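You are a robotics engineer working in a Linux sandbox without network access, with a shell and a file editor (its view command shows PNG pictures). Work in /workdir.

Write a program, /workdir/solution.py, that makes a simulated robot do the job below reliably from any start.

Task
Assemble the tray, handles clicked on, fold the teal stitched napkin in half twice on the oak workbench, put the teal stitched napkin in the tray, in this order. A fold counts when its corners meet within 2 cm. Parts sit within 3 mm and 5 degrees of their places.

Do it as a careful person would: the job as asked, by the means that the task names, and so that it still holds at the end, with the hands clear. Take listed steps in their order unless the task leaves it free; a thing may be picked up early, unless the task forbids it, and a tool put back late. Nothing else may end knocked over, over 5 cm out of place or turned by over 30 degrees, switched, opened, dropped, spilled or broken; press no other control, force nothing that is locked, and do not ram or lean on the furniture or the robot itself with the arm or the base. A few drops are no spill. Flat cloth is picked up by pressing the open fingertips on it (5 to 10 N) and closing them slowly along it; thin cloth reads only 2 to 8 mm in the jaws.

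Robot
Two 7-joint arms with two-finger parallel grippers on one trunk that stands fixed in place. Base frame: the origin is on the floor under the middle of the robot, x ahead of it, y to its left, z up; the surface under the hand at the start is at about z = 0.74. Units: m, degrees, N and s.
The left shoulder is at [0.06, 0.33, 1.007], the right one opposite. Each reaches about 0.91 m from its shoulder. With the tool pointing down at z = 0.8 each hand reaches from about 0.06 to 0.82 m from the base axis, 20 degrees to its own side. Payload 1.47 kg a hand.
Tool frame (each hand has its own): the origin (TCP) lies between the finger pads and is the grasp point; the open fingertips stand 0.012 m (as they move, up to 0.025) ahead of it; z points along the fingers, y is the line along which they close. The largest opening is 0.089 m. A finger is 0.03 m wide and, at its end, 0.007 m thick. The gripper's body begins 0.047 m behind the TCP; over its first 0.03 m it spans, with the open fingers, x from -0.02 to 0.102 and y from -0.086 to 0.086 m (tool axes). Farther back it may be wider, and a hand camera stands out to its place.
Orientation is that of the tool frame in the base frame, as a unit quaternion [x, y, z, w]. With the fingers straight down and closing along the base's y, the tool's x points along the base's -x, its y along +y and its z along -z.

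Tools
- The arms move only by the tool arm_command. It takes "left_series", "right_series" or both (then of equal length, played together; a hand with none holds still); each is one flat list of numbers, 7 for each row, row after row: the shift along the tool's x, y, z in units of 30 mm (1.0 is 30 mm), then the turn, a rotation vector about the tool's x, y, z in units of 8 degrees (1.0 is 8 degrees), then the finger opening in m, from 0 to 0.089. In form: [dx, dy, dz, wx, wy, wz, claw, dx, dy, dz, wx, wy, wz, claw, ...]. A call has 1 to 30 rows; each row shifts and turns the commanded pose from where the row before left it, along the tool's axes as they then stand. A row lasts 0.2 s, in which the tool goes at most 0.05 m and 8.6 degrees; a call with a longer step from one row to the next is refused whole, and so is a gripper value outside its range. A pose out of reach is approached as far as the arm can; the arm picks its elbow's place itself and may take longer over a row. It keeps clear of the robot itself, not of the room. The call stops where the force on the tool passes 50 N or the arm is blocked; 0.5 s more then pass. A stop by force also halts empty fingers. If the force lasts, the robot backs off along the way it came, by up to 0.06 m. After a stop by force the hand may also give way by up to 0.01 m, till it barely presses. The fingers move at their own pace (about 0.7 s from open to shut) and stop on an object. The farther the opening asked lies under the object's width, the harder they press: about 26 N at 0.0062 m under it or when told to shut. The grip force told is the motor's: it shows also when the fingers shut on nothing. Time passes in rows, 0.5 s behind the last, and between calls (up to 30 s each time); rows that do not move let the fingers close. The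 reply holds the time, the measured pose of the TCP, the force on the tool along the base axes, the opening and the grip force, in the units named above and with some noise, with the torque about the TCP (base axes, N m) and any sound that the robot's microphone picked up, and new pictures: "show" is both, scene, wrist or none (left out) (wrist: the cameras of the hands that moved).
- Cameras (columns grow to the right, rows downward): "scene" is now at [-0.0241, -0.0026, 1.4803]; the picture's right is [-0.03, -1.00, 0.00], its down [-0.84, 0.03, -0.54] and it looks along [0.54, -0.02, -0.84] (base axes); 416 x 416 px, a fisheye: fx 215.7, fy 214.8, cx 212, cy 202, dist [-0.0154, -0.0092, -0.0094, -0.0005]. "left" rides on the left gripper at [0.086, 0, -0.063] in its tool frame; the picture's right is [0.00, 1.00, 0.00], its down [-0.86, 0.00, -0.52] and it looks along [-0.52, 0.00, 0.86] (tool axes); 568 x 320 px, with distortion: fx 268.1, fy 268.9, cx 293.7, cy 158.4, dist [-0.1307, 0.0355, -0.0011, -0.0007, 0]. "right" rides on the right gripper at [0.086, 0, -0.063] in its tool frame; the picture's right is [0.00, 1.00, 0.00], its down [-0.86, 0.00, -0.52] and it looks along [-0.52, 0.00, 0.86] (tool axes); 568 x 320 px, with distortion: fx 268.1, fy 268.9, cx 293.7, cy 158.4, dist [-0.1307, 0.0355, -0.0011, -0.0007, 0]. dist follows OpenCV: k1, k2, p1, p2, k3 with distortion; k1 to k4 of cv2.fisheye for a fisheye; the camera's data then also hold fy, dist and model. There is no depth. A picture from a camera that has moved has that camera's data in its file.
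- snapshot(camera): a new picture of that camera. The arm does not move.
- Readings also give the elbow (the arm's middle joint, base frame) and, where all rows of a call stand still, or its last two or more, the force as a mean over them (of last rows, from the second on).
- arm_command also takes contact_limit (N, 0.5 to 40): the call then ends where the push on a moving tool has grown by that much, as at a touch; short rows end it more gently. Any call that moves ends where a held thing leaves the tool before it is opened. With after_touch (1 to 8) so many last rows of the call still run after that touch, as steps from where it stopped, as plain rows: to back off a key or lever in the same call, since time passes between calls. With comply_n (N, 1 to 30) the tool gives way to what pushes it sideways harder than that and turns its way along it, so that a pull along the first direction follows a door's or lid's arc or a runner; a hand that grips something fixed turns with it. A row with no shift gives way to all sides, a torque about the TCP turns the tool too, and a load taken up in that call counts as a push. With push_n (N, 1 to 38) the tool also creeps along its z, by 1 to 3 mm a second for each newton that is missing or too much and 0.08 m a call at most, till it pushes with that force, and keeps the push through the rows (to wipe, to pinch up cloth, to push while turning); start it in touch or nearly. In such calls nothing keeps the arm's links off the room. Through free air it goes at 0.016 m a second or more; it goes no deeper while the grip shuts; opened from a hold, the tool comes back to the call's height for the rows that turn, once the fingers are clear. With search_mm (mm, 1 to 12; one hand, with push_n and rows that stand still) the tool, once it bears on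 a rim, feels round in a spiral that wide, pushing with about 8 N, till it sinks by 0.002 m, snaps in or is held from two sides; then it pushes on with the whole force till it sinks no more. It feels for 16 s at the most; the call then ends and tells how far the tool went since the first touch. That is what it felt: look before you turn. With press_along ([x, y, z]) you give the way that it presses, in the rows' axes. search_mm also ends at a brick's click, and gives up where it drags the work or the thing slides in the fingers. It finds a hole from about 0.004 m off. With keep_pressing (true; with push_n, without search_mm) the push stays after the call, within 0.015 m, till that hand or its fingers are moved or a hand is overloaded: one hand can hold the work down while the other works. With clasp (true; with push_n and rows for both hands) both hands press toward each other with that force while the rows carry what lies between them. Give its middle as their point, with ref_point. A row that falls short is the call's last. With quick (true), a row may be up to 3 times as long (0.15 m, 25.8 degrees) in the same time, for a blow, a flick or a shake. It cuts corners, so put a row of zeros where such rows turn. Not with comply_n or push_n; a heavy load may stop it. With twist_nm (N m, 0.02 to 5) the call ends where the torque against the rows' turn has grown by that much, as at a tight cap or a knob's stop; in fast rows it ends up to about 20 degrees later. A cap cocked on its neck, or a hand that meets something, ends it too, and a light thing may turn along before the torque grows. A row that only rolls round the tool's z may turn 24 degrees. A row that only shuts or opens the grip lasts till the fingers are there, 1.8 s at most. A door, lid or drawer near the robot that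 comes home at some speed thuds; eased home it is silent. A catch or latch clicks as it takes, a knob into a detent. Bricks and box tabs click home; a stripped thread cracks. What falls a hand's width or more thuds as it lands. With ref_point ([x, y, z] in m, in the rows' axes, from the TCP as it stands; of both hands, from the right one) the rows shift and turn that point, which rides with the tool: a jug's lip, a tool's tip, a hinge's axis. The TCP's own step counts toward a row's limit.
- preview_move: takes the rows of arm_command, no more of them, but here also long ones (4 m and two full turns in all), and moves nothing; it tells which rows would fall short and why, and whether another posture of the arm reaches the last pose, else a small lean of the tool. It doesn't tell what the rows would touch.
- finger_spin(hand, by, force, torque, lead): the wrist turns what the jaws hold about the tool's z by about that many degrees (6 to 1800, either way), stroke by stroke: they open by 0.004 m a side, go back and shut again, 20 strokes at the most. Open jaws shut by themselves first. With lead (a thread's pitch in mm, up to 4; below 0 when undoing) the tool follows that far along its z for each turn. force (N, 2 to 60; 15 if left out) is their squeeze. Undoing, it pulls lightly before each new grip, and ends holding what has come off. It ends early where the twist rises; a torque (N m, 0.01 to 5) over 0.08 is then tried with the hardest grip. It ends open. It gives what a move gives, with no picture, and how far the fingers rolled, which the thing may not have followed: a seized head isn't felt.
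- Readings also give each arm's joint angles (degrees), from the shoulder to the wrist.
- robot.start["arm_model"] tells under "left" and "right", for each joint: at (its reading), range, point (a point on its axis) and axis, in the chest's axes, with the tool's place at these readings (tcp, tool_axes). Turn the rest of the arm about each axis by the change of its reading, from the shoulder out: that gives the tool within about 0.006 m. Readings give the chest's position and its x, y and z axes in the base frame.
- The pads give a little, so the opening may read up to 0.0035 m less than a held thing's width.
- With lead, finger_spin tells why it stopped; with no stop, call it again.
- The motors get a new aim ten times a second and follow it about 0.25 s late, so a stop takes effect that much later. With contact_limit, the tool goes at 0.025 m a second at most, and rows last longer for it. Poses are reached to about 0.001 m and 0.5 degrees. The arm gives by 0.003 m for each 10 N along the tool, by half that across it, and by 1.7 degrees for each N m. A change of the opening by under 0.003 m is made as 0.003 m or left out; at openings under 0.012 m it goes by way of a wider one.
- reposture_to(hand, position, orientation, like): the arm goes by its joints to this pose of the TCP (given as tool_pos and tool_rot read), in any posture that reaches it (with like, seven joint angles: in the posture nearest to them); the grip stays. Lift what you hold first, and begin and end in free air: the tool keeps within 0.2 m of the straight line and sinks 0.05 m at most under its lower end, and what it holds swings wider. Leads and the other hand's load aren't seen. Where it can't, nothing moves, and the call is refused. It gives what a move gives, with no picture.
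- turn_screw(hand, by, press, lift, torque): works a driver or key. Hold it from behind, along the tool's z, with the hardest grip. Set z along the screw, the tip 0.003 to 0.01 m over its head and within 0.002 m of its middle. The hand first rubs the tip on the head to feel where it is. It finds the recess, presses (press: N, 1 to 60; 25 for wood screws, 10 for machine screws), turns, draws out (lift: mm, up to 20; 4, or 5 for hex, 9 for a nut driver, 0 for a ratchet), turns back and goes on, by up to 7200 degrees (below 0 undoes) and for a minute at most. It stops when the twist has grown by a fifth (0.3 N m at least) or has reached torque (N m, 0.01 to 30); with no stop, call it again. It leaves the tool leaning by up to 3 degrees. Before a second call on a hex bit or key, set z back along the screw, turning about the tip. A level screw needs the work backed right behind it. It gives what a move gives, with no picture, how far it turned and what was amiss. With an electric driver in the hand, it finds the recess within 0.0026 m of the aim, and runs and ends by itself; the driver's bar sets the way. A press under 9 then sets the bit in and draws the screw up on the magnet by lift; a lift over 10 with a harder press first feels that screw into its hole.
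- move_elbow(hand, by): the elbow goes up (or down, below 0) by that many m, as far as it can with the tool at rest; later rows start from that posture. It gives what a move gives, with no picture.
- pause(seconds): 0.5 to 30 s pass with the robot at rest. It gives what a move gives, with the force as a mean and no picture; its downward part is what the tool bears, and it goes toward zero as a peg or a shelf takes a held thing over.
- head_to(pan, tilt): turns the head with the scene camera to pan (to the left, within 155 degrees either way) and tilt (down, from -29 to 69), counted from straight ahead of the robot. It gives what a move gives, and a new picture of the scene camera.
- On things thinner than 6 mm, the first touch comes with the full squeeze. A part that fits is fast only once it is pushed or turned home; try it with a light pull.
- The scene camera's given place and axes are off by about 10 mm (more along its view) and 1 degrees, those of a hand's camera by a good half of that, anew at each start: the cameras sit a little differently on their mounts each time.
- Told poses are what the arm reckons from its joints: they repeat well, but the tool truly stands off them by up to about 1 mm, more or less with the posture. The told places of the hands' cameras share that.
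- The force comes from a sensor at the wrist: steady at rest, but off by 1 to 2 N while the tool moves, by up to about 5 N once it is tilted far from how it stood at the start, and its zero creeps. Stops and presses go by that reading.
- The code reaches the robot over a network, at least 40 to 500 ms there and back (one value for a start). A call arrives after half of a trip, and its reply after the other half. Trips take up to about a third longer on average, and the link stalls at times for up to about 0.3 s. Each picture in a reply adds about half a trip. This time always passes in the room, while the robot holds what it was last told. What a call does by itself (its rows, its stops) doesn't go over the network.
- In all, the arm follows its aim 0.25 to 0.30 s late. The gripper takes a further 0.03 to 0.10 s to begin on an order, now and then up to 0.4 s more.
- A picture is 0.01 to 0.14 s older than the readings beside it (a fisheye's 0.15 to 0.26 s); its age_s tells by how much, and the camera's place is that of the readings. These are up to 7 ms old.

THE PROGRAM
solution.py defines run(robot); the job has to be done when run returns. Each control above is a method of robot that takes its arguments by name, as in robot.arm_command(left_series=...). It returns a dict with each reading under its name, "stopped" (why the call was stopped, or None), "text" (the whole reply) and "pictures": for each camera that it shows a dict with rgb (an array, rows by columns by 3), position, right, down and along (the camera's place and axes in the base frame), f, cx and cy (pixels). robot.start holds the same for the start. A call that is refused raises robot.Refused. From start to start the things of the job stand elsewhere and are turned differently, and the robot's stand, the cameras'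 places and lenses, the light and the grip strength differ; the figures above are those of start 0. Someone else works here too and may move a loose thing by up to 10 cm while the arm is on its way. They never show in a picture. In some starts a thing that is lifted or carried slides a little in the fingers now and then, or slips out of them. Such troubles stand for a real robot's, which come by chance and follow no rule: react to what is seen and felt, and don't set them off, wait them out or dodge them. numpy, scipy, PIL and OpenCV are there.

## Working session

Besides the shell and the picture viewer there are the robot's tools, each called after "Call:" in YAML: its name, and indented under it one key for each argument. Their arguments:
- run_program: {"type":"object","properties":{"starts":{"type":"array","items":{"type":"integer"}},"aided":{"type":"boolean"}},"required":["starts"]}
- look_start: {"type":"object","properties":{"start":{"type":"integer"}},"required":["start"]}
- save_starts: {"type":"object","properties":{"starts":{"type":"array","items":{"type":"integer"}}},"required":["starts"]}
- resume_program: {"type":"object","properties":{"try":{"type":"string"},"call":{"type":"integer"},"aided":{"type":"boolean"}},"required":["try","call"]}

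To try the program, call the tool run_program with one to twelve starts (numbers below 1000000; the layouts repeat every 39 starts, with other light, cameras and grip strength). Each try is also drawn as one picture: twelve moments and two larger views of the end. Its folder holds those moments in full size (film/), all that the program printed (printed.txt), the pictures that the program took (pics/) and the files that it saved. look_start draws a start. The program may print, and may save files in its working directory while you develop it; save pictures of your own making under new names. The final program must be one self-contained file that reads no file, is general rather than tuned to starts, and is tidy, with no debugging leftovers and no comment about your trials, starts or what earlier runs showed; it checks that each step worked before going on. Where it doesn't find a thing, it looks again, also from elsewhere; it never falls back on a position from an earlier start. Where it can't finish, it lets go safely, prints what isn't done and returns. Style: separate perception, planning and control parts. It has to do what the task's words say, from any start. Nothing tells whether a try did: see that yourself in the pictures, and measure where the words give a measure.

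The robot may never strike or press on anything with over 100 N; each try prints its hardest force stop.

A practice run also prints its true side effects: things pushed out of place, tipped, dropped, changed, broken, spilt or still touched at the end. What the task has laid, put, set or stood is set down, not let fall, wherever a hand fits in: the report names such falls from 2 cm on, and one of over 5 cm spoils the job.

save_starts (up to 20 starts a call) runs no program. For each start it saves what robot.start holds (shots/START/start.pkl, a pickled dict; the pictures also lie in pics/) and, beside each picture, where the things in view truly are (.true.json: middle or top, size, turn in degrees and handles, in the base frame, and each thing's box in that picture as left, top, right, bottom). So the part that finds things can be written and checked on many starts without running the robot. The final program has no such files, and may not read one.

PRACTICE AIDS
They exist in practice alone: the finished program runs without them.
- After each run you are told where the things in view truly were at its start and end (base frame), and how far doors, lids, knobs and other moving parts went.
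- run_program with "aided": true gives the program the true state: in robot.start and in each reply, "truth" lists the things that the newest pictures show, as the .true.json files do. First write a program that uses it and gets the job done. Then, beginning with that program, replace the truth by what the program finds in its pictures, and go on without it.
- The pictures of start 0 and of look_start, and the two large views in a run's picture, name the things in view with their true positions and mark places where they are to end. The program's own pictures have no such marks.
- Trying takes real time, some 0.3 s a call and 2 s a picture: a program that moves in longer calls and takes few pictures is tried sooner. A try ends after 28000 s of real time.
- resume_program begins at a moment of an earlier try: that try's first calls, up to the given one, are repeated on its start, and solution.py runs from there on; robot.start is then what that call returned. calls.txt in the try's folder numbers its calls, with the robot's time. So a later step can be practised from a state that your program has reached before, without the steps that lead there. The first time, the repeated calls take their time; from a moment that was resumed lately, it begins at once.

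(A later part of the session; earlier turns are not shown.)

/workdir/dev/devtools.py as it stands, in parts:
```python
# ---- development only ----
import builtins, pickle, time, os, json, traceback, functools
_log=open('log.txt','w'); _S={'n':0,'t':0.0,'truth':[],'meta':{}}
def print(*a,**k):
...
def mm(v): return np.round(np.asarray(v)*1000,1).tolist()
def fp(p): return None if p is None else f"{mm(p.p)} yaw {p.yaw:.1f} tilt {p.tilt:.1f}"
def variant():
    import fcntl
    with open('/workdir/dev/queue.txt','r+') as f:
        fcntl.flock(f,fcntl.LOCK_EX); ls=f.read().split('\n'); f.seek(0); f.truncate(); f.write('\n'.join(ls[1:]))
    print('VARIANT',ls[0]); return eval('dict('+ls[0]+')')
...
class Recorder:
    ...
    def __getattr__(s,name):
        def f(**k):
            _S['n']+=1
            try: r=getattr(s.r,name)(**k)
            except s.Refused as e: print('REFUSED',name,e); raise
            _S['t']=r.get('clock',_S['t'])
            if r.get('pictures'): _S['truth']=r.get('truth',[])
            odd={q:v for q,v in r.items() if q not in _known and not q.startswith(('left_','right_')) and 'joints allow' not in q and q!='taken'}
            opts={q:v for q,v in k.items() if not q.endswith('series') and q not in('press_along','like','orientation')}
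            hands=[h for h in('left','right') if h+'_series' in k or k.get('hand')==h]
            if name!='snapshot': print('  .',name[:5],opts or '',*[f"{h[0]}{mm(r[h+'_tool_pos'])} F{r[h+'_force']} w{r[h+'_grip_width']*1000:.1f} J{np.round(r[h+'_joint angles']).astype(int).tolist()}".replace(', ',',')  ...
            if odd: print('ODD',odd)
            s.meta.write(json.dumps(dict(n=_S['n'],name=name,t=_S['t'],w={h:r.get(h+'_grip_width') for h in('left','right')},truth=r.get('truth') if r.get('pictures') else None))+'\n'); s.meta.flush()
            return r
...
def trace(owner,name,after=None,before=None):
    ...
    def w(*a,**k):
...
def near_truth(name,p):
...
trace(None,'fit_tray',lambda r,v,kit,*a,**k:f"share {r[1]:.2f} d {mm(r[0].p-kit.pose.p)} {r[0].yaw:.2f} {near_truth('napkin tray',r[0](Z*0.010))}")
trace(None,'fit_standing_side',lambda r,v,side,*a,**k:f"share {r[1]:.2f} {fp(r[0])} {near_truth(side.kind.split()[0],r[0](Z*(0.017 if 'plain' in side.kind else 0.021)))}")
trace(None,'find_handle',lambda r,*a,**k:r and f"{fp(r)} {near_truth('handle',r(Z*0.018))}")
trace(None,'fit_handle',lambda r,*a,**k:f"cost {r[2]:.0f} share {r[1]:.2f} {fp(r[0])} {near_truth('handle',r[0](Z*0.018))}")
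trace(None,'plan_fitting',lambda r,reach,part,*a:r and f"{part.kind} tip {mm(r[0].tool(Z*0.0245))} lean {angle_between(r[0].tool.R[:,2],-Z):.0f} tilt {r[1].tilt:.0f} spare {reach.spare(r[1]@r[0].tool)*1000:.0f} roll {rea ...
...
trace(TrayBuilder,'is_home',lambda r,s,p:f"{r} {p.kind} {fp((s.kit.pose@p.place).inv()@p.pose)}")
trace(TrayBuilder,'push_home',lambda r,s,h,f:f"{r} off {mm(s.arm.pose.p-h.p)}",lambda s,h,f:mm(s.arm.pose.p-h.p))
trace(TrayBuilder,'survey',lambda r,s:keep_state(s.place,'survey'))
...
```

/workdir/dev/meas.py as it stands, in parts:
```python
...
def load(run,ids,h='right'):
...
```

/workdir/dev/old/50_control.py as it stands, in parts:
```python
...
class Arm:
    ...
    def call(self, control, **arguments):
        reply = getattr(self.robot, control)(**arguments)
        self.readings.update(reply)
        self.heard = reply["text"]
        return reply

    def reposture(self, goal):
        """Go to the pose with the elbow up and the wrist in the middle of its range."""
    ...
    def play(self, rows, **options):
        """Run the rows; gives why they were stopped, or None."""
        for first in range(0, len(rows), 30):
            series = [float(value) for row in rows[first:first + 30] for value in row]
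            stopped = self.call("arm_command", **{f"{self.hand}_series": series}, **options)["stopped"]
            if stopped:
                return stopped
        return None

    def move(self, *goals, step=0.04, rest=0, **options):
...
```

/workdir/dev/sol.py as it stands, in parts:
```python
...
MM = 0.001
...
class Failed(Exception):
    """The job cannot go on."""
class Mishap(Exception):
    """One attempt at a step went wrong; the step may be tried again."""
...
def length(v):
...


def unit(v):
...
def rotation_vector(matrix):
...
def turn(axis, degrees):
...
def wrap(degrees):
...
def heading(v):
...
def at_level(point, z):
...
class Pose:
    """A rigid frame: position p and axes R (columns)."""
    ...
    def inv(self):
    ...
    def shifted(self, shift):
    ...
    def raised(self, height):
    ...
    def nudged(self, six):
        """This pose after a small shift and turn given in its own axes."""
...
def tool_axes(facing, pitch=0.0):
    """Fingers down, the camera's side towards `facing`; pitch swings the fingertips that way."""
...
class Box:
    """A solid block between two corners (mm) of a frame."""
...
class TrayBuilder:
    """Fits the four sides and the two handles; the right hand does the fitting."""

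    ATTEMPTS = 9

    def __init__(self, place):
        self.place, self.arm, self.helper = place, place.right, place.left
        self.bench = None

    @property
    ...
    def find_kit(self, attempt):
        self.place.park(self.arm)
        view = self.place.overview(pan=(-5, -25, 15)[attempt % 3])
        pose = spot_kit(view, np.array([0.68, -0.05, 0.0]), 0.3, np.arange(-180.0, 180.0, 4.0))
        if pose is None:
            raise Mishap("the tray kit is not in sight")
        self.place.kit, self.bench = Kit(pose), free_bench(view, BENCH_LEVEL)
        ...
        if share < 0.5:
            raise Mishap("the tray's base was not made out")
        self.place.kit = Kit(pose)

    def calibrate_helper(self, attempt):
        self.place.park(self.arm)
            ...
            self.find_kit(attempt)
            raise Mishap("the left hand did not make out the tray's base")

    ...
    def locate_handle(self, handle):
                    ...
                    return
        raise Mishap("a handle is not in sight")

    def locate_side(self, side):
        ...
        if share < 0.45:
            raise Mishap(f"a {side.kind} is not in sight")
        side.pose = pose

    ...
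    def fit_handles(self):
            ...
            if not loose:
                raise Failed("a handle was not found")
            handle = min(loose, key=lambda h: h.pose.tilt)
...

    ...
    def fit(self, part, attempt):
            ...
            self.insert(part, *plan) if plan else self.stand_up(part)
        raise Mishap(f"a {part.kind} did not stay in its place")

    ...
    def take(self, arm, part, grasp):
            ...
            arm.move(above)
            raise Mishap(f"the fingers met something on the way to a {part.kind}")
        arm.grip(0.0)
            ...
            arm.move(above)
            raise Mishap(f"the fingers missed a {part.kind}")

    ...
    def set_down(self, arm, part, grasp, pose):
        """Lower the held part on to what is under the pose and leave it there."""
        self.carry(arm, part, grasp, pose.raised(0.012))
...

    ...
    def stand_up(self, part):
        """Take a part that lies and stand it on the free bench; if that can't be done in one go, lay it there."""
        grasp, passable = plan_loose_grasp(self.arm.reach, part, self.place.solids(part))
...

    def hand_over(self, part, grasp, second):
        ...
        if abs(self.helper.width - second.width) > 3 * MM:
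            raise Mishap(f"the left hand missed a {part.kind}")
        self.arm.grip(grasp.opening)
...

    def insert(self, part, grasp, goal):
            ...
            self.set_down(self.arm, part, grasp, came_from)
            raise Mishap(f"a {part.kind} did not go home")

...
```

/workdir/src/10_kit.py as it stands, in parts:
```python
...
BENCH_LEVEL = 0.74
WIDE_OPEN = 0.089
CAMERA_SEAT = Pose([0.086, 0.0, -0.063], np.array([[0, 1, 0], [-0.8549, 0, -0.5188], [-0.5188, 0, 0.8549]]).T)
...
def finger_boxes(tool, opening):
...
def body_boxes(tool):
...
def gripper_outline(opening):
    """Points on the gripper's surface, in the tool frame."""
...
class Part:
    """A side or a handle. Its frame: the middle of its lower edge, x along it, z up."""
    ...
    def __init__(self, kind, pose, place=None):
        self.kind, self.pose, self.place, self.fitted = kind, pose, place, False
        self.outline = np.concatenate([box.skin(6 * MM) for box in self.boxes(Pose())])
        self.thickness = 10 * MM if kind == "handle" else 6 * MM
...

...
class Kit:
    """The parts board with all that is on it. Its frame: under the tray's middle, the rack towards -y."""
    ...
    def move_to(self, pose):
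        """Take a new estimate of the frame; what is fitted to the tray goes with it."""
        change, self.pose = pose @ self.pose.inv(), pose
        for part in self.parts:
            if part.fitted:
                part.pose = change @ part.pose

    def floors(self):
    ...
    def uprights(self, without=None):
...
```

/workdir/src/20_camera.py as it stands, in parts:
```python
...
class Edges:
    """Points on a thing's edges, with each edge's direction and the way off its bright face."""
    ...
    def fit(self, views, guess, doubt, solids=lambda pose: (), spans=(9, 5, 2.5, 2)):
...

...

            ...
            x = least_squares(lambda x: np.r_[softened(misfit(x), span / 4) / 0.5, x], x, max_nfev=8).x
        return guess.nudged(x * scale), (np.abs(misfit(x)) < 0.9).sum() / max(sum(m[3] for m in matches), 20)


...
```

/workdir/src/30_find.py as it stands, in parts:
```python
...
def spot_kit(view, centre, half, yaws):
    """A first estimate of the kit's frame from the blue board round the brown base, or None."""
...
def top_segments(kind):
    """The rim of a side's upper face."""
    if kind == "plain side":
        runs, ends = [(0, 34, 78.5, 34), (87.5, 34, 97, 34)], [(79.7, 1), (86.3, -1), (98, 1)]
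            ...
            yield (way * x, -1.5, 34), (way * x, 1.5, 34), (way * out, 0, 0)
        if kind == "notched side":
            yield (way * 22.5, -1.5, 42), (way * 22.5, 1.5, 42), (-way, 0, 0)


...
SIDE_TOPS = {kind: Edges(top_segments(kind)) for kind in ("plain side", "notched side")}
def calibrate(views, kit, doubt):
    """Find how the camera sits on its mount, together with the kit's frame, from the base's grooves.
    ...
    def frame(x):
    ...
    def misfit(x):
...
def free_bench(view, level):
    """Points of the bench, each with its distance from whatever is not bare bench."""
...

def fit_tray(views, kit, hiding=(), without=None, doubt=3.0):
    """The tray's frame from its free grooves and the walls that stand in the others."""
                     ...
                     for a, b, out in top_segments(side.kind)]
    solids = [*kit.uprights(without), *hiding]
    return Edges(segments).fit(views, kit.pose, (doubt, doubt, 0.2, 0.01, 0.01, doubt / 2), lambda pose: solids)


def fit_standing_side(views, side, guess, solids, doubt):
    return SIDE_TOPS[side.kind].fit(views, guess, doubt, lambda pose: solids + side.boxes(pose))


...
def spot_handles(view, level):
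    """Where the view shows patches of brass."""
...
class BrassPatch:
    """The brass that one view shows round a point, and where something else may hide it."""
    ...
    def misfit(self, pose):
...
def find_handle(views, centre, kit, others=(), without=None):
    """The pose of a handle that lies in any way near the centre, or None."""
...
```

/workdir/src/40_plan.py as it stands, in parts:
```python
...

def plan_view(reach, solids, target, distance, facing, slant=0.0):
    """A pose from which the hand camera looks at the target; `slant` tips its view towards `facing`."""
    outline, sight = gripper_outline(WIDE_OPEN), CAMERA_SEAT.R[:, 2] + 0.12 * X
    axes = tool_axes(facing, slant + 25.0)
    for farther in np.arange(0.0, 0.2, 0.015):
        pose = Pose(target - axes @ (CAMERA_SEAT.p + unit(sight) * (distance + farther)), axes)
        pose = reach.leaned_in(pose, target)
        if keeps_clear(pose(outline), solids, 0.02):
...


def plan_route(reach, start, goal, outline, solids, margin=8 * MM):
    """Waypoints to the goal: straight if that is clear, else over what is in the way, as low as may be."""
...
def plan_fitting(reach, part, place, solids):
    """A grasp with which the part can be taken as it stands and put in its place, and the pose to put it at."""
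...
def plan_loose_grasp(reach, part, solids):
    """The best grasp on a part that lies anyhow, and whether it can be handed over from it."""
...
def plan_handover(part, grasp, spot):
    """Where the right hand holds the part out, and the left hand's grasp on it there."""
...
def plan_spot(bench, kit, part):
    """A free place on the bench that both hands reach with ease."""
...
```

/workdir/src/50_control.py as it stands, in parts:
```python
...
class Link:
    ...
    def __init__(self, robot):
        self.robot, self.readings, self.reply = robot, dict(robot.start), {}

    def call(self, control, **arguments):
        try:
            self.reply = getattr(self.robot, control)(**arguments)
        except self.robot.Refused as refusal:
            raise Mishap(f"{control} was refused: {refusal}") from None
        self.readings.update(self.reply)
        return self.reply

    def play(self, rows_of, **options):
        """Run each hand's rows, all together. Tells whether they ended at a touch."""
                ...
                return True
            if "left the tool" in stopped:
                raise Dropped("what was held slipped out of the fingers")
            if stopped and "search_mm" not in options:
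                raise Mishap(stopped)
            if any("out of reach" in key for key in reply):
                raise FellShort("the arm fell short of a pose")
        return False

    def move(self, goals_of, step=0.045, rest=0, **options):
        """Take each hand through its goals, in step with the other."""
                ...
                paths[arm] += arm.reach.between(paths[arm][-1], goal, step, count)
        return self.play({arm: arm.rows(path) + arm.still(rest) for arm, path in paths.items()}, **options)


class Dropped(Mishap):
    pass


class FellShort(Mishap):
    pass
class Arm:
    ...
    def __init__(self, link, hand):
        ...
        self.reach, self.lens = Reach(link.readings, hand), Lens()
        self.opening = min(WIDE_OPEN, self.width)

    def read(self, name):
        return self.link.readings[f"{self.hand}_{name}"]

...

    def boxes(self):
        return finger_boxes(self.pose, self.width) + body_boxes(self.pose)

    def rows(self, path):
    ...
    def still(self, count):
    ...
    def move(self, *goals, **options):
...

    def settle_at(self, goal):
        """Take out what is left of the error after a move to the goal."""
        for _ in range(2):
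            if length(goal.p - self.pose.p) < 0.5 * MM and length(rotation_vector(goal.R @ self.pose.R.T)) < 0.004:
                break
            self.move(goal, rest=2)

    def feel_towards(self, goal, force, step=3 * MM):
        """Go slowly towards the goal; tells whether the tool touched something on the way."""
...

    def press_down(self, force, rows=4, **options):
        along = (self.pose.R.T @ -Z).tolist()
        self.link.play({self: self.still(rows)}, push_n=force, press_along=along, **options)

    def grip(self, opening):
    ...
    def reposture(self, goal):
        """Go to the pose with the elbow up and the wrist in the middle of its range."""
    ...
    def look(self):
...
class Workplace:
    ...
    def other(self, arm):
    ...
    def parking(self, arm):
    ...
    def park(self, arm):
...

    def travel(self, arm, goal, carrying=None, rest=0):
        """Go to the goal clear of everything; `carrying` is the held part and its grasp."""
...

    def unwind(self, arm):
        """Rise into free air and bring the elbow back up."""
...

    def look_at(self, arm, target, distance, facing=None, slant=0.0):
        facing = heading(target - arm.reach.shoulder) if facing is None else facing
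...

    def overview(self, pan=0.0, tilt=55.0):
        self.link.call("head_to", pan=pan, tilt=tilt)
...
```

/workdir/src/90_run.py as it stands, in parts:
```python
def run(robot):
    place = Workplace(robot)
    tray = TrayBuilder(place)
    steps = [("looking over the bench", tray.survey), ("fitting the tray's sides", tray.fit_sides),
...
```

```bash
cd /workdir; python3 - <<'E'
def sub(f,a,b,cnt=1):
    s=open(f).read(); assert s.count(a)>=1,(f,a[:60]); open(f,'w').write(s.replace(a,b,cnt))
f='src/20_camera.py'
sub(f,'''        return guess.nudged(x * scale), (np.abs(misfit(x)) < 0.9).sum() / max(sum(m[3] for m in matches), 20)
''','''        return guess.nudged(x * scale), (np.abs(misfit(x)) < 1.0).sum() / max(sum(m[3] for m in matches), 20)

    def fit_near(self, views, guess, doubt, solids, radius, spacing=6 * MM):
        """The best fit from starts all round the guess, the nearest first, up to one that leaves no doubt."""
        ticks = np.arange(-(radius // spacing), radius // spacing + 1) * spacing
        best = guess, 0.0
        for x, y in sorted(itertools.product(ticks, ticks), key=length):
            best = max(best, self.fit(views, guess @ Pose([x, y, 0.0]), doubt, solids), key=lambda fit: fit[1])
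            if best[1] > 0.78:
                break
        return best
''')
f='src/30_find.py'
sub(f,'''def fit_tray(views, kit, hiding=(), without=None, doubt=3.0):''','''def fit_tray(views, kit, radius):''')
sub(f,'''    solids = [*kit.uprights(without), *hiding]
    return Edges(segments).fit(views, kit.pose, (doubt, doubt, 0.2, 0.01, 0.01, doubt / 2), lambda pose: solids)


def fit_standing_side(views, side, guess, solids, doubt):
    return SIDE_TOPS[side.kind].fit(views, guess, doubt, lambda pose: solids + side.boxes(pose))
''','''    loose = [box for part in kit.parts if not part.fitted for box in part.boxes()]

    def solids(pose):
        return loose + [box for part in kit.parts if part.fitted for box in part.boxes(pose @ part.place)]
    return Edges(segments).fit_near(views, kit.pose, (4, 4, 0.05, 0.01, 0.01, 2.5), solids, radius)


def fit_standing_side(views, side, solids, doubt, radius=0.0):
    return SIDE_TOPS[side.kind].fit_near(views, side.pose, doubt, lambda pose: solids + side.boxes(pose), radius)
''')
f='src/10_kit.py'
sub(f,'''        """Take a new estimate of the frame; what is fitted to the tray goes with it."""
        change, self.pose = pose @ self.pose.inv(), pose
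        for part in self.parts:
            if part.fitted:
                part.pose = change @ part.pose
''','''        """Take a new estimate of the frame; what rests on the board goes with it."""
        board, change, self.pose = Box(self.pose, *self.BOARD), pose @ self.pose.inv(), pose
        for part in self.parts:
            if not part.held and board.distance(at_level(part.middle, self.level)) < 5 * MM:
                part.pose = change @ part.pose
''')
sub(f,'''        self.kind, self.pose, self.place, self.fitted = kind, pose, place, False
''','''        self.kind, self.pose, self.place = kind, pose, place
        self.fitted = self.held = False
''')
f='src/40_plan.py'
sub(f,'''def plan_view(reach, solids, target, distance, facing, slant=0.0):
    """A pose from which the hand camera looks at the target; `slant` tips its view towards `facing`."""
    outline, sight = gripper_outline(WIDE_OPEN), CAMERA_SEAT.R[:, 2] + 0.12 * X
    axes = tool_axes(facing, slant + 25.0)
    for farther in np.arange(0.0, 0.2, 0.015):
        pose = Pose(target - axes @ (CAMERA_SEAT.p + unit(sight) * (distance + farther)), axes)
''','''def plan_view(reach, outline, solids, target, distance, facing, slant=0.0, aside=0.0):
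    """A pose from which the hand camera looks at the target; `slant` tips its view towards `facing`."""
    sight, axes = unit(CAMERA_SEAT.R[:, 2] + 0.12 * X), tool_axes(facing, slant + 25.0)
    for farther in np.arange(0.0, 0.2, 0.015):
        pose = Pose(target - axes @ (CAMERA_SEAT.p + sight * (distance + farther) + aside * Y), axes)
''')
f='src/50_control.py'
sub(f,'''        self.robot, self.readings, self.reply = robot, dict(robot.start), {}
''','''        self.robot, self.readings, self.arms = robot, dict(robot.start), []
''')
sub(f,'''            self.reply = getattr(self.robot, control)(**arguments)''','''            reply = getattr(self.robot, control)(**arguments)''')
sub(f,'''        self.readings.update(self.reply)
        return self.reply
''','''        self.readings.update(reply)
        for arm in self.arms:
            arm.follow_load(reply["stopped"] or "")
        return reply
''')
sub(f,'''            if "left the tool" in stopped:
                raise Dropped("what was held slipped out of the fingers")
            if stopped and "search_mm" not in options:
                raise Mishap(stopped)
            if any("out of reach" in key for key in reply):
                raise FellShort("the arm fell short of a pose")
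        return False
''','''            if stopped:
                raise Mishap(stopped)
        return False
''')
sub(f,'''        return self.play({arm: arm.rows(path) + arm.still(rest) for arm, path in paths.items()}, **options)


class Dropped(Mishap):
    pass


''','''        touched = self.play({arm: arm.rows(path) + arm.still(rest) for arm, path in paths.items()}, **options)
        if not touched and "push_n" not in options and not all(arm.is_at(path[-1]) for arm, path in paths.items()):
            raise FellShort("the arm fell short of a pose")
        return touched


''')
sub(f,'''        self.opening = min(WIDE_OPEN, self.width)
''','''        self.opening = min(WIDE_OPEN, self.width)
        self.load = self.grasp = None
        link.arms.append(self)
''')
sub(f,'''    def boxes(self):
        return finger_boxes(self.pose, self.width) + body_boxes(self.pose)
''','''    def is_at(self, goal):
        return length(goal.p - self.pose.p) < 0.012 and length(rotation_vector(goal.R @ self.pose.R.T)) < 0.06

    def boxes(self):
        return finger_boxes(self.pose, self.width) + body_boxes(self.pose)

    def outline(self):
        """Points on the gripper and on the part that it holds, in the tool frame."""
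        points = gripper_outline(round(max(self.opening, self.width), 3))
        return np.r_[points, self.grasp.tool.inv()(self.load.outline)] if self.load else points

    def take_load(self, part, grasp):
        self.load, self.grasp, part.held = part, grasp, True

    def give_up_load(self):
        part, self.load = self.load, None
        part.held = any(arm.load is part for arm in self.link.arms)

    def follow_load(self, stopped):
        """Keep the held part's pose up to date, and notice when it is gone."""
        if self.load:
            part = self.load
            part.pose = self.pose @ self.grasp.tool.inv()
            if "left the tool" in stopped or self.width < self.grasp.width / 2:
                self.give_up_load()
                raise Mishap(f"a {part.kind} slipped out of the fingers")
''')
sub(f,'''    def settle_at(self, goal):
        """Take out what is left of the error after a move to the goal."""
        for _ in range(2):
            if length(goal.p - self.pose.p) < 0.5 * MM and length(rotation_vector(goal.R @ self.pose.R.T)) < 0.004:
                break
            self.move(goal, rest=2)

''','')
sub(f,'''    def press_down(self, force, rows=4, **options):
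        along = (self.pose.R.T @ -Z).tolist()
        self.link.play({self: self.still(rows)}, push_n=force, press_along=along, **options)
''','''    def press_down(self, force, *goals, rest=4, step=0.5 * MM):
        """Push straight down with the force, while sliding through the goals if there are any."""
        self.move(*goals, step=step, rest=rest, push_n=force, press_along=(self.pose.R.T @ -Z).tolist())
''')
s=open(f).read()
a=s.index('    def travel(self'); b=s.index('    def unwind(')
s=s[:a]+'''    def travel(self, arm, goal, rest=0):
        """Go to the goal clear of everything."""
        solids = self.solids(arm.load) + self.other(arm).boxes()
        if not arm.load and arm.is_wound_up:
            self.unwind(arm)
        try:
            arm.move(*plan_route(arm.reach, arm.pose, goal, arm.outline(), solids), rest=rest)
        except FellShort:
            if not arm.load:
                self.unwind(arm)
            arm.move(*plan_route(arm.reach, arm.pose, goal, arm.outline(), solids), rest=rest)

'''+s[b:]
a=s.index('    def look_at(self'); b=s.index('    def overview(')
s=s[:a]+'''    def look_at(self, arm, target, distance, facing=None, slant=0.0, aside=0.0):
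        facing = heading(target - arm.reach.shoulder) if facing is None else facing
        pose = plan_view(arm.reach, arm.outline(), self.solids(arm.load), target, distance, facing, slant, aside)
        self.travel(arm, pose, rest=2)
        return arm.look()

    def look_twice(self, arm, target, distance, facing=None, slant=0.0):
        """Two views of the target, from its left and its right."""
        return [self.look_at(arm, target, distance, facing, slant, way * 0.27 * distance) for way in (-1, 1)]

'''+s[b:]
open(f,'w').write(s)
E
cat > src/60_tray.py <<'E'


# ======================================================================================
# The job: keeping track of the kit
# ======================================================================================
class Scout:
    """Finds the kit and its parts with the right hand's camera, and finds them again when they have moved."""

    def __init__(self, place):
        self.place, self.arm = place, place.right
        self.bench = None

    @property
    def kit(self):
        return self.place.kit

    def find_kit(self, attempt):
        self.place.park(self.arm)
        view = self.place.overview(pan=(-5, -25, 15)[attempt % 3])
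        pose = spot_kit(view, np.array([0.68, -0.05, 0.0]), 0.3, np.arange(-180.0, 180.0, 4.0))
        if pose is None:
            raise Mishap("the tray kit is not in sight")
        self.place.kit, self.bench = Kit(pose), free_bench(view, BENCH_LEVEL)
        middle, ahead = pose(Z * Kit.FLOOR), heading(pose.p - self.arm.reach.shoulder)
        views = [self.place.look_at(self.arm, middle, distance, ahead + turned, slant)
                 for distance, turned, slant in ((0.29, -100, -20), (0.2, -20, -10), (0.24, 70, 0))]
        pose, share = calibrate(views, self.kit, (30, 30, 0.25, 5))
        if share < 0.5:
            raise Mishap("the tray's base was not made out")
        self.place.kit = Kit(pose)

    def calibrate_left(self, attempt):
        left = self.place.left
        self.place.park(self.arm)
        middle, ahead = self.kit.pose(Z * Kit.FLOOR), heading(self.kit.pose.p - left.reach.shoulder)
        views = [self.place.look_at(left, middle, distance, ahead + turned + 10 * attempt, slant)
                 for distance, turned, slant in ((0.3, 35, 5), (0.2, -25, -10))]
        self.place.park(left)
        pose, share = calibrate(views, self.kit, (0.3, 0.3, 0.1, 0.1))
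        if share < 0.5 or length(pose.p - self.kit.pose.p) > 4 * MM:
            self.find_kit(attempt)
            raise Mishap("the left hand did not make out the tray's base")

    def track_tray(self, views, radius=7 * MM):
        """Update the tray's place from these views; tells whether they show it about where it was."""
        pose, share = fit_tray(views, self.kit, radius)
        if share > 0.6:
            self.kit.move_to(pose)
        return share > 0.6

    def locate_tray(self):
        for attempt in range(3):
            views = self.place.look_twice(self.arm, self.kit.pose(Z * Kit.FLOOR), 0.26)
            if self.track_tray(views, 0.02):
                return
            self.place.park(self.arm)
            view = self.place.overview(pan=(-5, -25, 15)[attempt])
            pose = spot_kit(view, self.kit.pose.p, 0.2, self.kit.pose.yaw + np.arange(-60.0, 61.0, 2.0))
            if pose:
                self.kit.move_to(pose)
                self.bench = free_bench(view, BENCH_LEVEL)
        raise Mishap("the tray is not in sight")

    def is_in_tray(self, part):
        return np.abs(self.kit.pose.inv()(part.middle)[:2]).max() < 0.1

    def locate(self, part):
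        if not (self.measure_handle(part, part.middle) if part.kind == "handle" else self.measure_side(part)):
            self.locate_tray()
            self.search_for_handle(part) if part.kind == "handle" else self.search_for_side(part)

    def measure_side(self, side):
        """Look along the top of a side that stands; tells whether it was found."""
        top = side.pose(Z * 0.034)
        outward = heading(top - self.arm.reach.shoulder)
        facing = min((side.pose.yaw, side.pose.yaw + 180), key=lambda f: abs(wrap(f - outward)))
        views = self.place.look_twice(self.arm, top, 0.21, facing, -5)
        if self.is_in_tray(side) and not self.track_tray(views):
            return False
        pose, share = fit_standing_side(views, side, self.kit.uprights(side), (5, 4, 3, 0.5, 2, 3), 0.013)
        if share > 0.6:
            side.pose = pose
        return share > 0.6

    def search_for_side(self, side):
        if not self.measure_side(side):
            raise Mishap(f"a {side.kind} is not in sight")

    def measure_handle(self, handle, near):
        """Look closely at a handle from two or more sides; tells whether it was found."""
        others = [other.pose for other in self.kit.handles if other is not handle]
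        views = self.place.look_twice(self.arm, near, 0.19)
        if self.is_in_tray(handle):
            self.track_tray(views)
        pose = find_handle(views, near, self.kit, others, handle)
        if pose is None:
            views.append(self.place.look_at(self.arm, near, 0.19, slant=-25))
            pose = find_handle(views, near, self.kit, others, handle)
        handle.pose = pose or handle.pose
        return pose is not None

    def search_for_handle(self, handle):
        lost_at, others = handle.middle, [other for other in self.kit.handles if other is not handle]
        for shift in ((0, 0), (-0.15, 0.1), (-0.15, -0.2), (0.1, 0.15), (0.1, -0.2)):
            view = self.place.look_at(self.arm, at_level(lost_at + [*shift, 0.0], self.kit.level), 0.36)
            for point in spot_handles(view, self.kit.level + 8 * MM):
                if all(length((point - other.middle)[:2]) > 0.04 for other in others) and self.measure_handle(handle, point):
                    return
        raise Mishap("a handle is not in sight")

    def find_handles(self):
        """Look over the board and round it until both handles are known."""
        for target, distance, turned in (((0, -0.2), 0.36, 0), ((-0.08, -0.36), 0.3, 25), ((0.08, -0.3), 0.3, -25),
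                                         ((0, 0), 0.36, 0), ((-0.2, -0.15), 0.36, 0), ((0, -0.55), 0.36, 0)):
            if len(self.kit.handles) == 2:
                return
            view = self.place.look_at(self.arm, self.kit.pose([*target, 0.0]), distance, self.kit.pose.yaw + turned)
            for point in spot_handles(view, self.kit.level + 8 * MM):
                if len(self.kit.handles) < 2 and all(length((point - h.middle)[:2]) > 0.045 for h in self.kit.handles):
                    handle = Part("handle", Pose(point - Z * 17 * MM))
                    self.kit.handles.append(handle)
                    if not self.measure_handle(handle, point):
                        self.kit.handles.remove(handle)

    def measure_grasp(self, arm, view):
        """Correct the arm's grasp by how the held part lies in the view."""
        part = arm.load
        if part.kind == "handle":
            pose, share, _ = fit_handle([BrassPatch(view, part.middle, [])], part.pose, (1, 1, 1, 0.3, 3, 0.3))
        else:
            pose, share = fit_standing_side([view], part, [], (3, 1.5, 2, 0.2, 2, 0.7))
        if share > 0.5:
            change = part.pose.inv() @ pose
            ends = change([[-0.02, 0, 0], [0.02, 0, 0]]) if part.kind == "handle" else change([[0, 0, 0]])
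            if False:
                pass
            if part.kind != "handle":
                arm.grasp.tool = Pose([0.0, change.p[1], 0.0], turn(Z, change.yaw)).inv() @ arm.grasp.tool


# ======================================================================================
# The job: the tray
# ======================================================================================
class TrayBuilder:
    """Fits the four sides and the two handles; the right hand does the fitting."""

    ATTEMPTS = 9
    ENTRY = {"plain side": 4 * MM, "notched side": 34 * MM, "handle": 18 * MM}

    def __init__(self, place, scout):
        self.place, self.scout, self.arm, self.helper = place, scout, place.right, place.left

    @property
    def kit(self):
        return self.place.kit

    # ---- the steps --------------------------------------------------------------------
    def survey(self):
        for arm in (self.helper, self.arm):
            arm.reposture(self.place.parking(arm))
        self.retry(self.scout.find_kit)
        self.retry(self.scout.calibrate_left)
        self.scout.find_handles()

    def fit_sides(self):
        for handle in self.kit.handles:
            self.retry(self.clear_base_of, handle)
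        for side in self.kit.sides:
            self.retry(self.fit, side)

    def fit_handles(self):
        for seat in Kit.SEATS:
            self.scout.find_handles()
            loose = [handle for handle in self.kit.handles if not handle.fitted]
            if not loose:
                raise Failed("a handle was not found")
            handle = min(loose, key=lambda h: h.pose.tilt)
            handle.place = seat
            self.retry(self.fit, handle)

    def retry(self, step, *arguments):
        """Try a step until it works, setting down what is held after each mishap."""
        for attempt in range(self.ATTEMPTS):
            try:
                self.come_clear()
                return step(*arguments, attempt)
            except Mishap as mishap:
                print(f"Mishap: {mishap}.")
                reason = mishap
        raise Failed(reason)

    def come_clear(self):
        """Empty both hands and bring the left one out of the way."""
        if self.helper.load and self.arm.load:
            self.release(self.helper)
        for arm in (self.helper, self.arm):
            if arm.load:
                self.put_aside(arm)
            if arm is self.helper and length(arm.pose.p - self.place.parking(arm).p) > 0.05:
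                arm.move(arm.pose.shifted(-0.05 * arm.pose.R[:, 2]))
                self.place.park(arm)

    def clear_base_of(self, handle, attempt):
        if attempt:
            self.scout.locate(handle)
        if np.abs(self.kit.pose.inv()(handle.pose(handle.outline))[:, :2]).max(1).min() < 0.105:
            self.stand_up(handle)

    def fit(self, part, _):
        for _ in range(4):
            self.scout.locate(part)
            if self.is_home(part):
                part.fitted = True
                return
            plan = plan_fitting(self.arm.reach, part, self.kit.pose @ part.place, self.place.solids(part))
            self.insert(part, *plan) if plan else self.stand_up(part)
        raise Mishap(f"a {part.kind} did not stay in its place")

    def is_home(self, part):
        off = (self.kit.pose @ part.place).inv() @ part.pose
        return np.abs(off.p).max() < 2.2 * MM and off.tilt < 4.5 and abs(off.R[1, 0]) < 0.05

    # ---- handling ---------------------------------------------------------------------
    def take(self, arm, part, grasp):
        tool = part.pose @ grasp.tool
        arm.opening = grasp.opening
        above = tool.shifted(-0.035 * tool.R[:, 2] if part.pose.tilt > 10 else Z * 0.035)
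        self.place.travel(arm, above, rest=1)
        if arm.feel_towards(tool, 6, 5 * MM) and length(arm.pose.p - tool.p) > 4 * MM:
            arm.move(above)
            raise Mishap(f"the fingers met something on the way to a {part.kind}")
        arm.grip(0.0)
        if abs(arm.width - grasp.width) > 3.5 * MM:
            arm.grip(grasp.opening)
            arm.move(above)
            raise Mishap(f"the fingers missed a {part.kind}")
        arm.take_load(part, grasp)

    def carry(self, arm, pose):
        self.place.travel(arm, pose @ arm.grasp.tool, rest=2)

    def set_down(self, arm, pose):
        """Lower the held part on to what is under the pose and leave it there."""
        self.carry(arm, pose.raised(0.012))
        arm.feel_towards((pose @ arm.grasp.tool).raised(-8 * MM), 3, 1.5 * MM)
        self.release(arm)

    def release(self, arm):
        arm.give_up_load()
        arm.grip(arm.grasp.opening)
        arm.move(arm.pose.raised(0.055))

    def put_aside(self, arm, axes=None):
        """Set the held part down on the free bench, turned as it is or as the axes tell."""
        part = arm.load
        laid = Pose(part.pose.p, part.pose.R if axes is None else axes)
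        lowest = (laid @ arm.grasp.tool)(arm.outline())[:, 2].min()
        self.set_down(arm, laid.shifted(plan_spot(self.scout.bench, self.kit, part) - at_level(laid(part.centre), lowest)))

    def stand_up(self, part):
        """Take a part that lies and stand it on the free bench; if that can't be done in one go, lay it there."""
        grasp, passable = plan_loose_grasp(self.arm.reach, part, self.place.solids(part))
        self.take(self.arm, part, grasp)
        if not passable:
            self.put_aside(self.arm, turn(Z, 180 - heading(part.pose.R[:, 2])) @ part.pose.R)
            return
        held, second = plan_handover(part, grasp, plan_spot(self.scout.bench, self.kit, part))
        self.carry(self.arm, held)
        self.hand_over(part, second)
        self.put_aside(self.helper, turn(Z, held.yaw))
        self.place.park(self.helper)

    def hand_over(self, part, grasp):
        """Pass the part from the right hand to the left."""
        tool = part.pose @ grasp.tool
        ready = tool.shifted(-0.06 * tool.R[:, 2])
        self.helper.opening = grasp.opening
        self.place.travel(self.helper, ready.shifted([0.0, 0.04, 0.0]))
        self.helper.move(ready, rest=2)
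        if part.kind == "handle":
            views = [self.helper.look(), self.arm.look()]
            pose, share, _ = fit_handle([BrassPatch(view, part.middle, self.arm.boxes()) for view in views], part.pose)
            if share > 0.7:
                self.arm.grasp.tool, tool = pose.inv() @ self.arm.pose, pose @ grasp.tool
        self.helper.move(tool.shifted(-0.04 * tool.R[:, 2]))
        self.helper.feel_towards(tool, 6, 5 * MM)
        self.helper.grip(0.0)
        if abs(self.helper.width - grasp.width) > 3 * MM:
            self.helper.grip(grasp.opening)
            raise Mishap(f"the left hand missed a {part.kind}")
        self.helper.take_load(part, grasp)
        self.arm.give_up_load()
        self.arm.grip(self.arm.grasp.opening)
        self.arm.move(self.arm.pose.shifted(-0.05 * self.arm.pose.R[:, 2]), self.arm.pose.shifted([0.0, -0.16, 0.08]))

    # ---- fitting ----------------------------------------------------------------------
    def insert(self, part, grasp, goal):
        goal, entry = self.kit.pose.inv() @ goal, self.ENTRY[part.kind]
        self.take(self.arm, part, grasp)
        for _ in range(3):
            self.sight(goal.raised(entry + 0.012))
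            home = self.kit.pose @ goal @ grasp.tool
            self.arm.move(home.raised(entry + 0.012), home.raised(entry + 4 * MM), step=0.01, rest=2)
            if self.push_home(part, home):
                self.release(self.arm)
                return
            self.arm.move(self.arm.pose.raised(home.p[2] + entry + 0.012 - self.arm.pose.p[2]), step=0.01)
        raise Mishap(f"a {part.kind} did not go home")

    def sight(self, over):
        """Hold the part beside where it is to enter, and measure both it and the tray in one view."""
        beside = over.shifted(-0.02 * unit(at_level(over.p, 0.0)))
        for _ in range(2):
            self.carry(self.arm, self.kit.pose @ beside)
            view = self.arm.look()
            if self.scout.track_tray([view]):
                self.scout.measure_grasp(self.arm, view)
                return
            self.scout.locate_tray()

    def push_home(self, part, home):
        """Lower the held part into its place, sliding it about where it catches; tells whether it got there."""
        def gap():
            return self.arm.pose.p[2] - home.p[2]

        along, across = (unit(at_level(axis, 0.0)) for axis in part.pose.R.T[:2])
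        for _ in range(4):
            self.arm.feel_towards(self.arm.pose.raised(-gap() - 4 * MM), 4)
            on_wall = part.kind == "handle" and gap() < 0.013
            if on_wall or gap() < 2 * MM:
                self.arm.press_down(30 if on_wall else 8)
            if gap() < 2 * MM:
                return True
            ways = (across,) if on_wall or gap() < 6 * MM else (along, across)
            if not any(self.slide_in(way) for way in ways):
                break
        return False

    def slide_in(self, way):
        """Slide the held part to and fro under a light push; tells whether it sank."""
        start = self.arm.pose
        for offset in (1.3, -1.3, 2.8, -2.8, 0.0):
            self.arm.press_down(3, Pose(at_level(start.p + way * offset * MM, self.arm.pose.p[2]), start.R), rest=2)
            if self.arm.pose.p[2] < start.p[2] - 1.3 * MM:
                return True
        return False
E
sed -i 's/tray = TrayBuilder(place)/tray = TrayBuilder(place, Scout(place))/' src/90_run.py
python3 - <<'E'
def sub(f,a,b,cnt=1):
    s=open(f).read(); assert s.count(a)>=1,(f,a[:60]); open(f,'w').write(s.replace(a,b,cnt))
f='/workdir/dev/devtools.py'
sub(f,'''lambda r,s,h,f:f"{r} off {mm(s.arm.pose.p-h.p)}",lambda s,h,f:mm(s.arm.pose.p-h.p))''','''lambda r,s,p,h:f"{r} off {mm(s.arm.pose.p-h.p)}",lambda s,p,h:f"{mm(s.arm.pose.p-h.p)} rot {np.degrees(rotation_vector(s.arm.pose.R@h.R.T)).round(2)}")
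trace(TrayBuilder,'slide_in',lambda r,s,w:f"{r} {w.round(1)}")
TrayBuilder.ATTEMPTS=2''')
sub(f,'''f"share {r[1]:.2f} {fp(r[0])} {near_truth(side.kind''','''f"share {r[1]:.2f} {'HELD '+mm6(side.pose.inv()@r[0]) if side.held else fp(r[0])} {near_truth(side.kind''')
sub(f,'''def variant():''','''def mm6(p): return f"{mm(p.p)} {np.degrees(rotation_vector(p.R)).round(2).tolist()}"
def variant():''')
sub(f,'''trace(None,'fit_handle',lambda r,*a,**k:f"cost {r[2]:.0f} share {r[1]:.2f} {fp(r[0])} {near_truth('handle',r[0](Z*0.018))}")''','''_fh=fit_handle
def fit_handle(patches,guess,*doubt):
    r=_fh(patches,guess,*doubt)
    if sys._getframe(1).f_code.co_name!='<genexpr>': print('< fit_handle',f"cost {r[2]:.0f} share {r[1]:.2f} d {mm6(guess.inv()@r[0])} {near_truth('handle',r[0](Z*0.018))}")
    return r''')
sub(f,'import builtins,','import sys, builtins,')
sub(f,"and q!='taken'}","and q!='taken' and not q.startswith('stopped in')}")
E
dev/build.sh dev
```

```text
(no output)
```

Call:
run_program:
  starts: [2,26,1,22,33]
  aided: true

```text
start 2: the program ran to its end; ended at 103 s after 68 calls; force stops 0; side effects: none; picture: runs/035_start2/film.png
truly, at the start (base frame, m): notched tray side middle [0.638, -0.27, 0.767], turned 0.0 degrees; plain tray side middle [0.638, -0.316, 0.763], turned 0.0 degrees; notched tray side middle [0.638, -0.362, 0.767], turned 0.0 degrees; plain tray side middle [0.638, -0.408, 0.763], turned 0.0 degrees; brass handle middle [0.73, -0.445, 0.75], turned 35.0 degrees; brass handle middle [0.558, -0.462, 0.75], turned 84.0 degrees; teal stitched napkin middle [0.661, 0.178, 0.741], its own corners [[0.826, 0.109, 0.741], [0.735, 0.335, 0.742], [0.505, 0.246, 0.741], [0.596, 0.019, 0.743]], 100% lying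 open; oak workbench top [0.648, -0.44, 0.74], turned -90.0 degrees; tray top [0.638, -0.125, 0.754], turned -90.0 degrees; napkin tray middle [0.638, -0.125, 0.75], turned -90.0 degrees
truly, at the end (base frame, m): notched tray side middle [0.638, -0.267, 0.767], turned 0.0 degrees; plain tray side middle [0.722, -0.124, 0.767], turned 90.0 degrees; notched tray side middle [0.638, -0.362, 0.767], turned 0.0 degrees; plain tray side middle [0.621, -0.312, 0.763], turned 17.0 degrees; brass handle middle [0.73, -0.445, 0.75], turned 35.0 degrees; brass handle middle [0.558, -0.462, 0.75], turned 84.0 degrees; teal stitched napkin middle [0.661, 0.178, 0.741], its own corners [[0.826, 0.109, 0.741], [0.735, 0.335, 0.742], [0.505, 0.246, 0.741], [0.596, 0.019, 0.743]], 100% lying open; oak workbench top [0.648, -0.44, 0.74], turned -90.0 degrees; tray top [0.638, -0.125, 0.754], turned -90.0 degrees; tray parts board middle [0.638, -0.26, 0.751], turned -90.0 degrees; napkin tray middle [0.638, -0.125, 0.75], turned -90.0 degrees

start 26: the program ran to its end; ended at 243 s after 119 calls; force stops 0; side effects: none; picture: runs/035_start26/film.png
truly, at the start (base frame, m): notched tray side middle [0.688, -0.12, 0.767], turned 0.0 degrees; plain tray side middle [0.688, -0.166, 0.763], turned 0.0 degrees; notched tray side middle [0.688, -0.212, 0.767], turned 0.0 degrees; plain tray side middle [0.688, -0.258, 0.763], turned 0.0 degrees; brass handle middle [0.76, -0.419, 0.744], turned 0.0 degrees; brass handle middle [0.618, -0.29, 0.75], turned -179.0 degrees; teal stitched napkin middle [0.702, 0.335, 0.741], its own corners [[0.848, 0.231, 0.741], [0.809, 0.472, 0.742], [0.565, 0.435, 0.741], [0.603, 0.194, 0.743]], 100% lying open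; oak workbench top [0.698, -0.29, 0.74], turned -90.0 degrees; tray top [0.688, 0.025, 0.754], turned -90.0 degrees; napkin tray middle [0.688, 0.025, 0.75], turned -90.0 degrees
truly, at the end (base frame, m): notched tray side middle [0.688, -0.12, 0.767], turned 0.0 degrees; plain tray side middle [0.772, 0.026, 0.767], turned 89.0 degrees; notched tray side middle [0.688, -0.212, 0.767], turned 0.0 degrees; plain tray side middle [0.606, 0.03, 0.767], turned 90.0 degrees; teal stitched napkin middle [0.702, 0.335, 0.741], its own corners [[0.848, 0.231, 0.741], [0.809, 0.472, 0.742], [0.565, 0.435, 0.741], [0.603, 0.194, 0.743]], 100% lying open; oak workbench top [0.698, -0.29, 0.74], turned -90.0 degrees; tray top [0.689, 0.026, 0.754], turned -90.0 degrees; napkin tray middle [0.689, 0.026, 0.75], turned -90.0 degrees; tray parts board middle [0.689, -0.109, 0.751], turned -90.0 degrees

start 1: the program ran to its end; ended at 130 s after 70 calls; force stops 0; side effects: none; picture: runs/035_start1/film.png
truly, at the start (base frame, m): notched tray side middle [0.588, -0.17, 0.767], turned 0.0 degrees; plain tray side middle [0.588, -0.216, 0.763], turned 0.0 degrees; notched tray side middle [0.588, -0.262, 0.767], turned 0.0 degrees; plain tray side middle [0.588, -0.308, 0.763], turned 0.0 degrees; brass handle middle [0.636, -0.119, 0.758], turned -125.0 degrees; brass handle middle [0.58, -0.384, 0.75], turned 47.0 degrees; teal stitched napkin middle [0.62, 0.289, 0.741], its own corners [[0.699, 0.128, 0.741], [0.779, 0.359, 0.742], [0.547, 0.443, 0.741], [0.467, 0.212, 0.743]], 100% lying open; oak workbench top [0.598, -0.34, 0.74], turned -90.0 degrees; tray top [0.588, -0.025, 0.754], turned -90.0 degrees; napkin tray middle [0.588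, -0.025, 0.75], turned -90.0 degrees
truly, at the end (base frame, m): notched tray side middle [0.588, -0.169, 0.767], turned 0.0 degrees; plain tray side middle [0.588, -0.215, 0.763], turned 0.0 degrees; notched tray side middle [0.588, -0.261, 0.767], turned 0.0 degrees; plain tray side middle [0.588, -0.308, 0.763], turned 0.0 degrees; brass handle middle [0.411, -0.06, 0.758], turned 180.0 degrees; brass handle middle [0.58, -0.384, 0.75], turned 47.0 degrees; teal stitched napkin middle [0.62, 0.289, 0.741], its own corners [[0.699, 0.128, 0.741], [0.779, 0.359, 0.742], [0.547, 0.443, 0.741], [0.467, 0.212, 0.743]], 100% lying open; oak workbench top [0.598, -0.34, 0.74], turned -90.0 degrees; tray top [0.588, -0.024, 0.754], turned -90.0 degrees; tray parts board middle [0.588, -0.159, 0.751], turned -90.0 degrees; napkin tray middle [0.588, -0.024, 0.75], turned -90.0 degrees

start 22: the program ran to its end; ended at 387 s after 199 calls; force stops 0; side effects: nt left is still touched; picture: runs/035_start22/film.png
truly, at the start (base frame, m): notched tray side middle [0.588, -0.32, 0.767], turned 0.0 degrees; plain tray side middle [0.588, -0.366, 0.763], turned 0.0 degrees; notched tray side middle [0.588, -0.412, 0.767], turned 0.0 degrees; plain tray side middle [0.588, -0.458, 0.763], turned 0.0 degrees; brass handle middle [0.666, -0.487, 0.75], turned -1.0 degrees; brass handle middle [0.491, -0.508, 0.75], turned -82.0 degrees; teal stitched napkin middle [0.551, 0.112, 0.741], its own corners [[0.685, -0.008, 0.741], [0.673, 0.236, 0.742], [0.426, 0.227, 0.741], [0.438, -0.017, 0.743]], 100% lying open; oak workbench top [0.598, -0.49, 0.74], turned -90.0 degrees; tray top [0.588, -0.175, 0.754], turned -90.0 degrees; napkin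 tray middle [0.588, -0.175, 0.75], turned -90.0 degrees; tray parts board middle [0.588, -0.31, 0.751], turned -90.0 degrees
truly, at the end (base frame, m): notched tray side middle [0.573, -0.091, 0.817], turned 0.0 degrees; plain tray side middle [0.663, -0.178, 0.767], turned 90.0 degrees; notched tray side middle [0.588, -0.412, 0.767], turned 0.0 degrees; plain tray side middle [0.496, -0.178, 0.767], turned 90.0 degrees; brass handle middle [0.491, -0.509, 0.75], turned -82.0 degrees; teal stitched napkin middle [0.551, 0.112, 0.741], its own corners [[0.685, -0.008, 0.741], [0.673, 0.236, 0.742], [0.426, 0.227, 0.741], [0.438, -0.017, 0.743]], 100% lying open; oak workbench top [0.598, -0.49, 0.74], turned -90.0 degrees; tray top [0.586, -0.176, 0.754], turned -90.0 degrees; napkin tray middle [0.586, -0.176, 0.75], turned -90.0 degrees; tray parts board middle [0.587, -0.31, 0.751], turned -90.0 degrees; reel stand leaflet middle [0.856, 0.63, 1.133], turned -90.0 degrees; sample book leaflet middle [0.856, 0.63, 0.833], turned -90.0 degrees

start 33: the program ran to its end; ended at 337 s after 187 calls; force stops 0; side effects: nt left is still touched; picture: runs/035_start33/film.png
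truly, at the start (base frame, m): notched tray side middle [0.638, -0.17, 0.767], turned 0.0 degrees; plain tray side middle [0.638, -0.216, 0.763], turned 0.0 degrees; notched tray side middle [0.638, -0.262, 0.767], turned 0.0 degrees; plain tray side middle [0.638, -0.308, 0.763], turned 0.0 degrees; brass handle middle [0.688, -0.238, 0.764], turned -4.0 degrees; brass handle middle [0.568, -0.393, 0.75], turned -41.0 degrees; teal stitched napkin middle [0.648, 0.294, 0.741], its own corners [[0.814, 0.229, 0.741], [0.718, 0.453, 0.742], [0.49, 0.358, 0.741], [0.586, 0.134, 0.743]], 100% lying open; oak workbench top [0.648, -0.34, 0.74], turned -90.0 degrees; tray top [0.638, -0.025, 0.754], turned -90.0 degrees; tray parts board middle [0.638, -0.16, 0.751], turned -90.0 degrees; napkin tray middle [0.638, -0.025, 0.75], turned -90.0 degrees
truly, at the end (base frame, m): notched tray side middle [0.643, 0.059, 0.817], turned -1.0 degrees; plain tray side middle [0.725, -0.026, 0.767], turned 90.0 degrees; notched tray side middle [0.639, -0.262, 0.767], turned 0.0 degrees; plain tray side middle [0.558, -0.029, 0.767], turned 90.0 degrees; teal stitched napkin middle [0.648, 0.294, 0.741], its own corners [[0.814, 0.229, 0.741], [0.718, 0.453, 0.742], [0.49, 0.358, 0.741], [0.586, 0.134, 0.743]], 100% lying open; tray top [0.641, -0.025, 0.754], turned -90.0 degrees; napkin tray middle [0.641, -0.025, 0.75], turned -90.0 degrees; tray parts board middle [0.64, -0.16, 0.751], turned -90.0 degrees
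```

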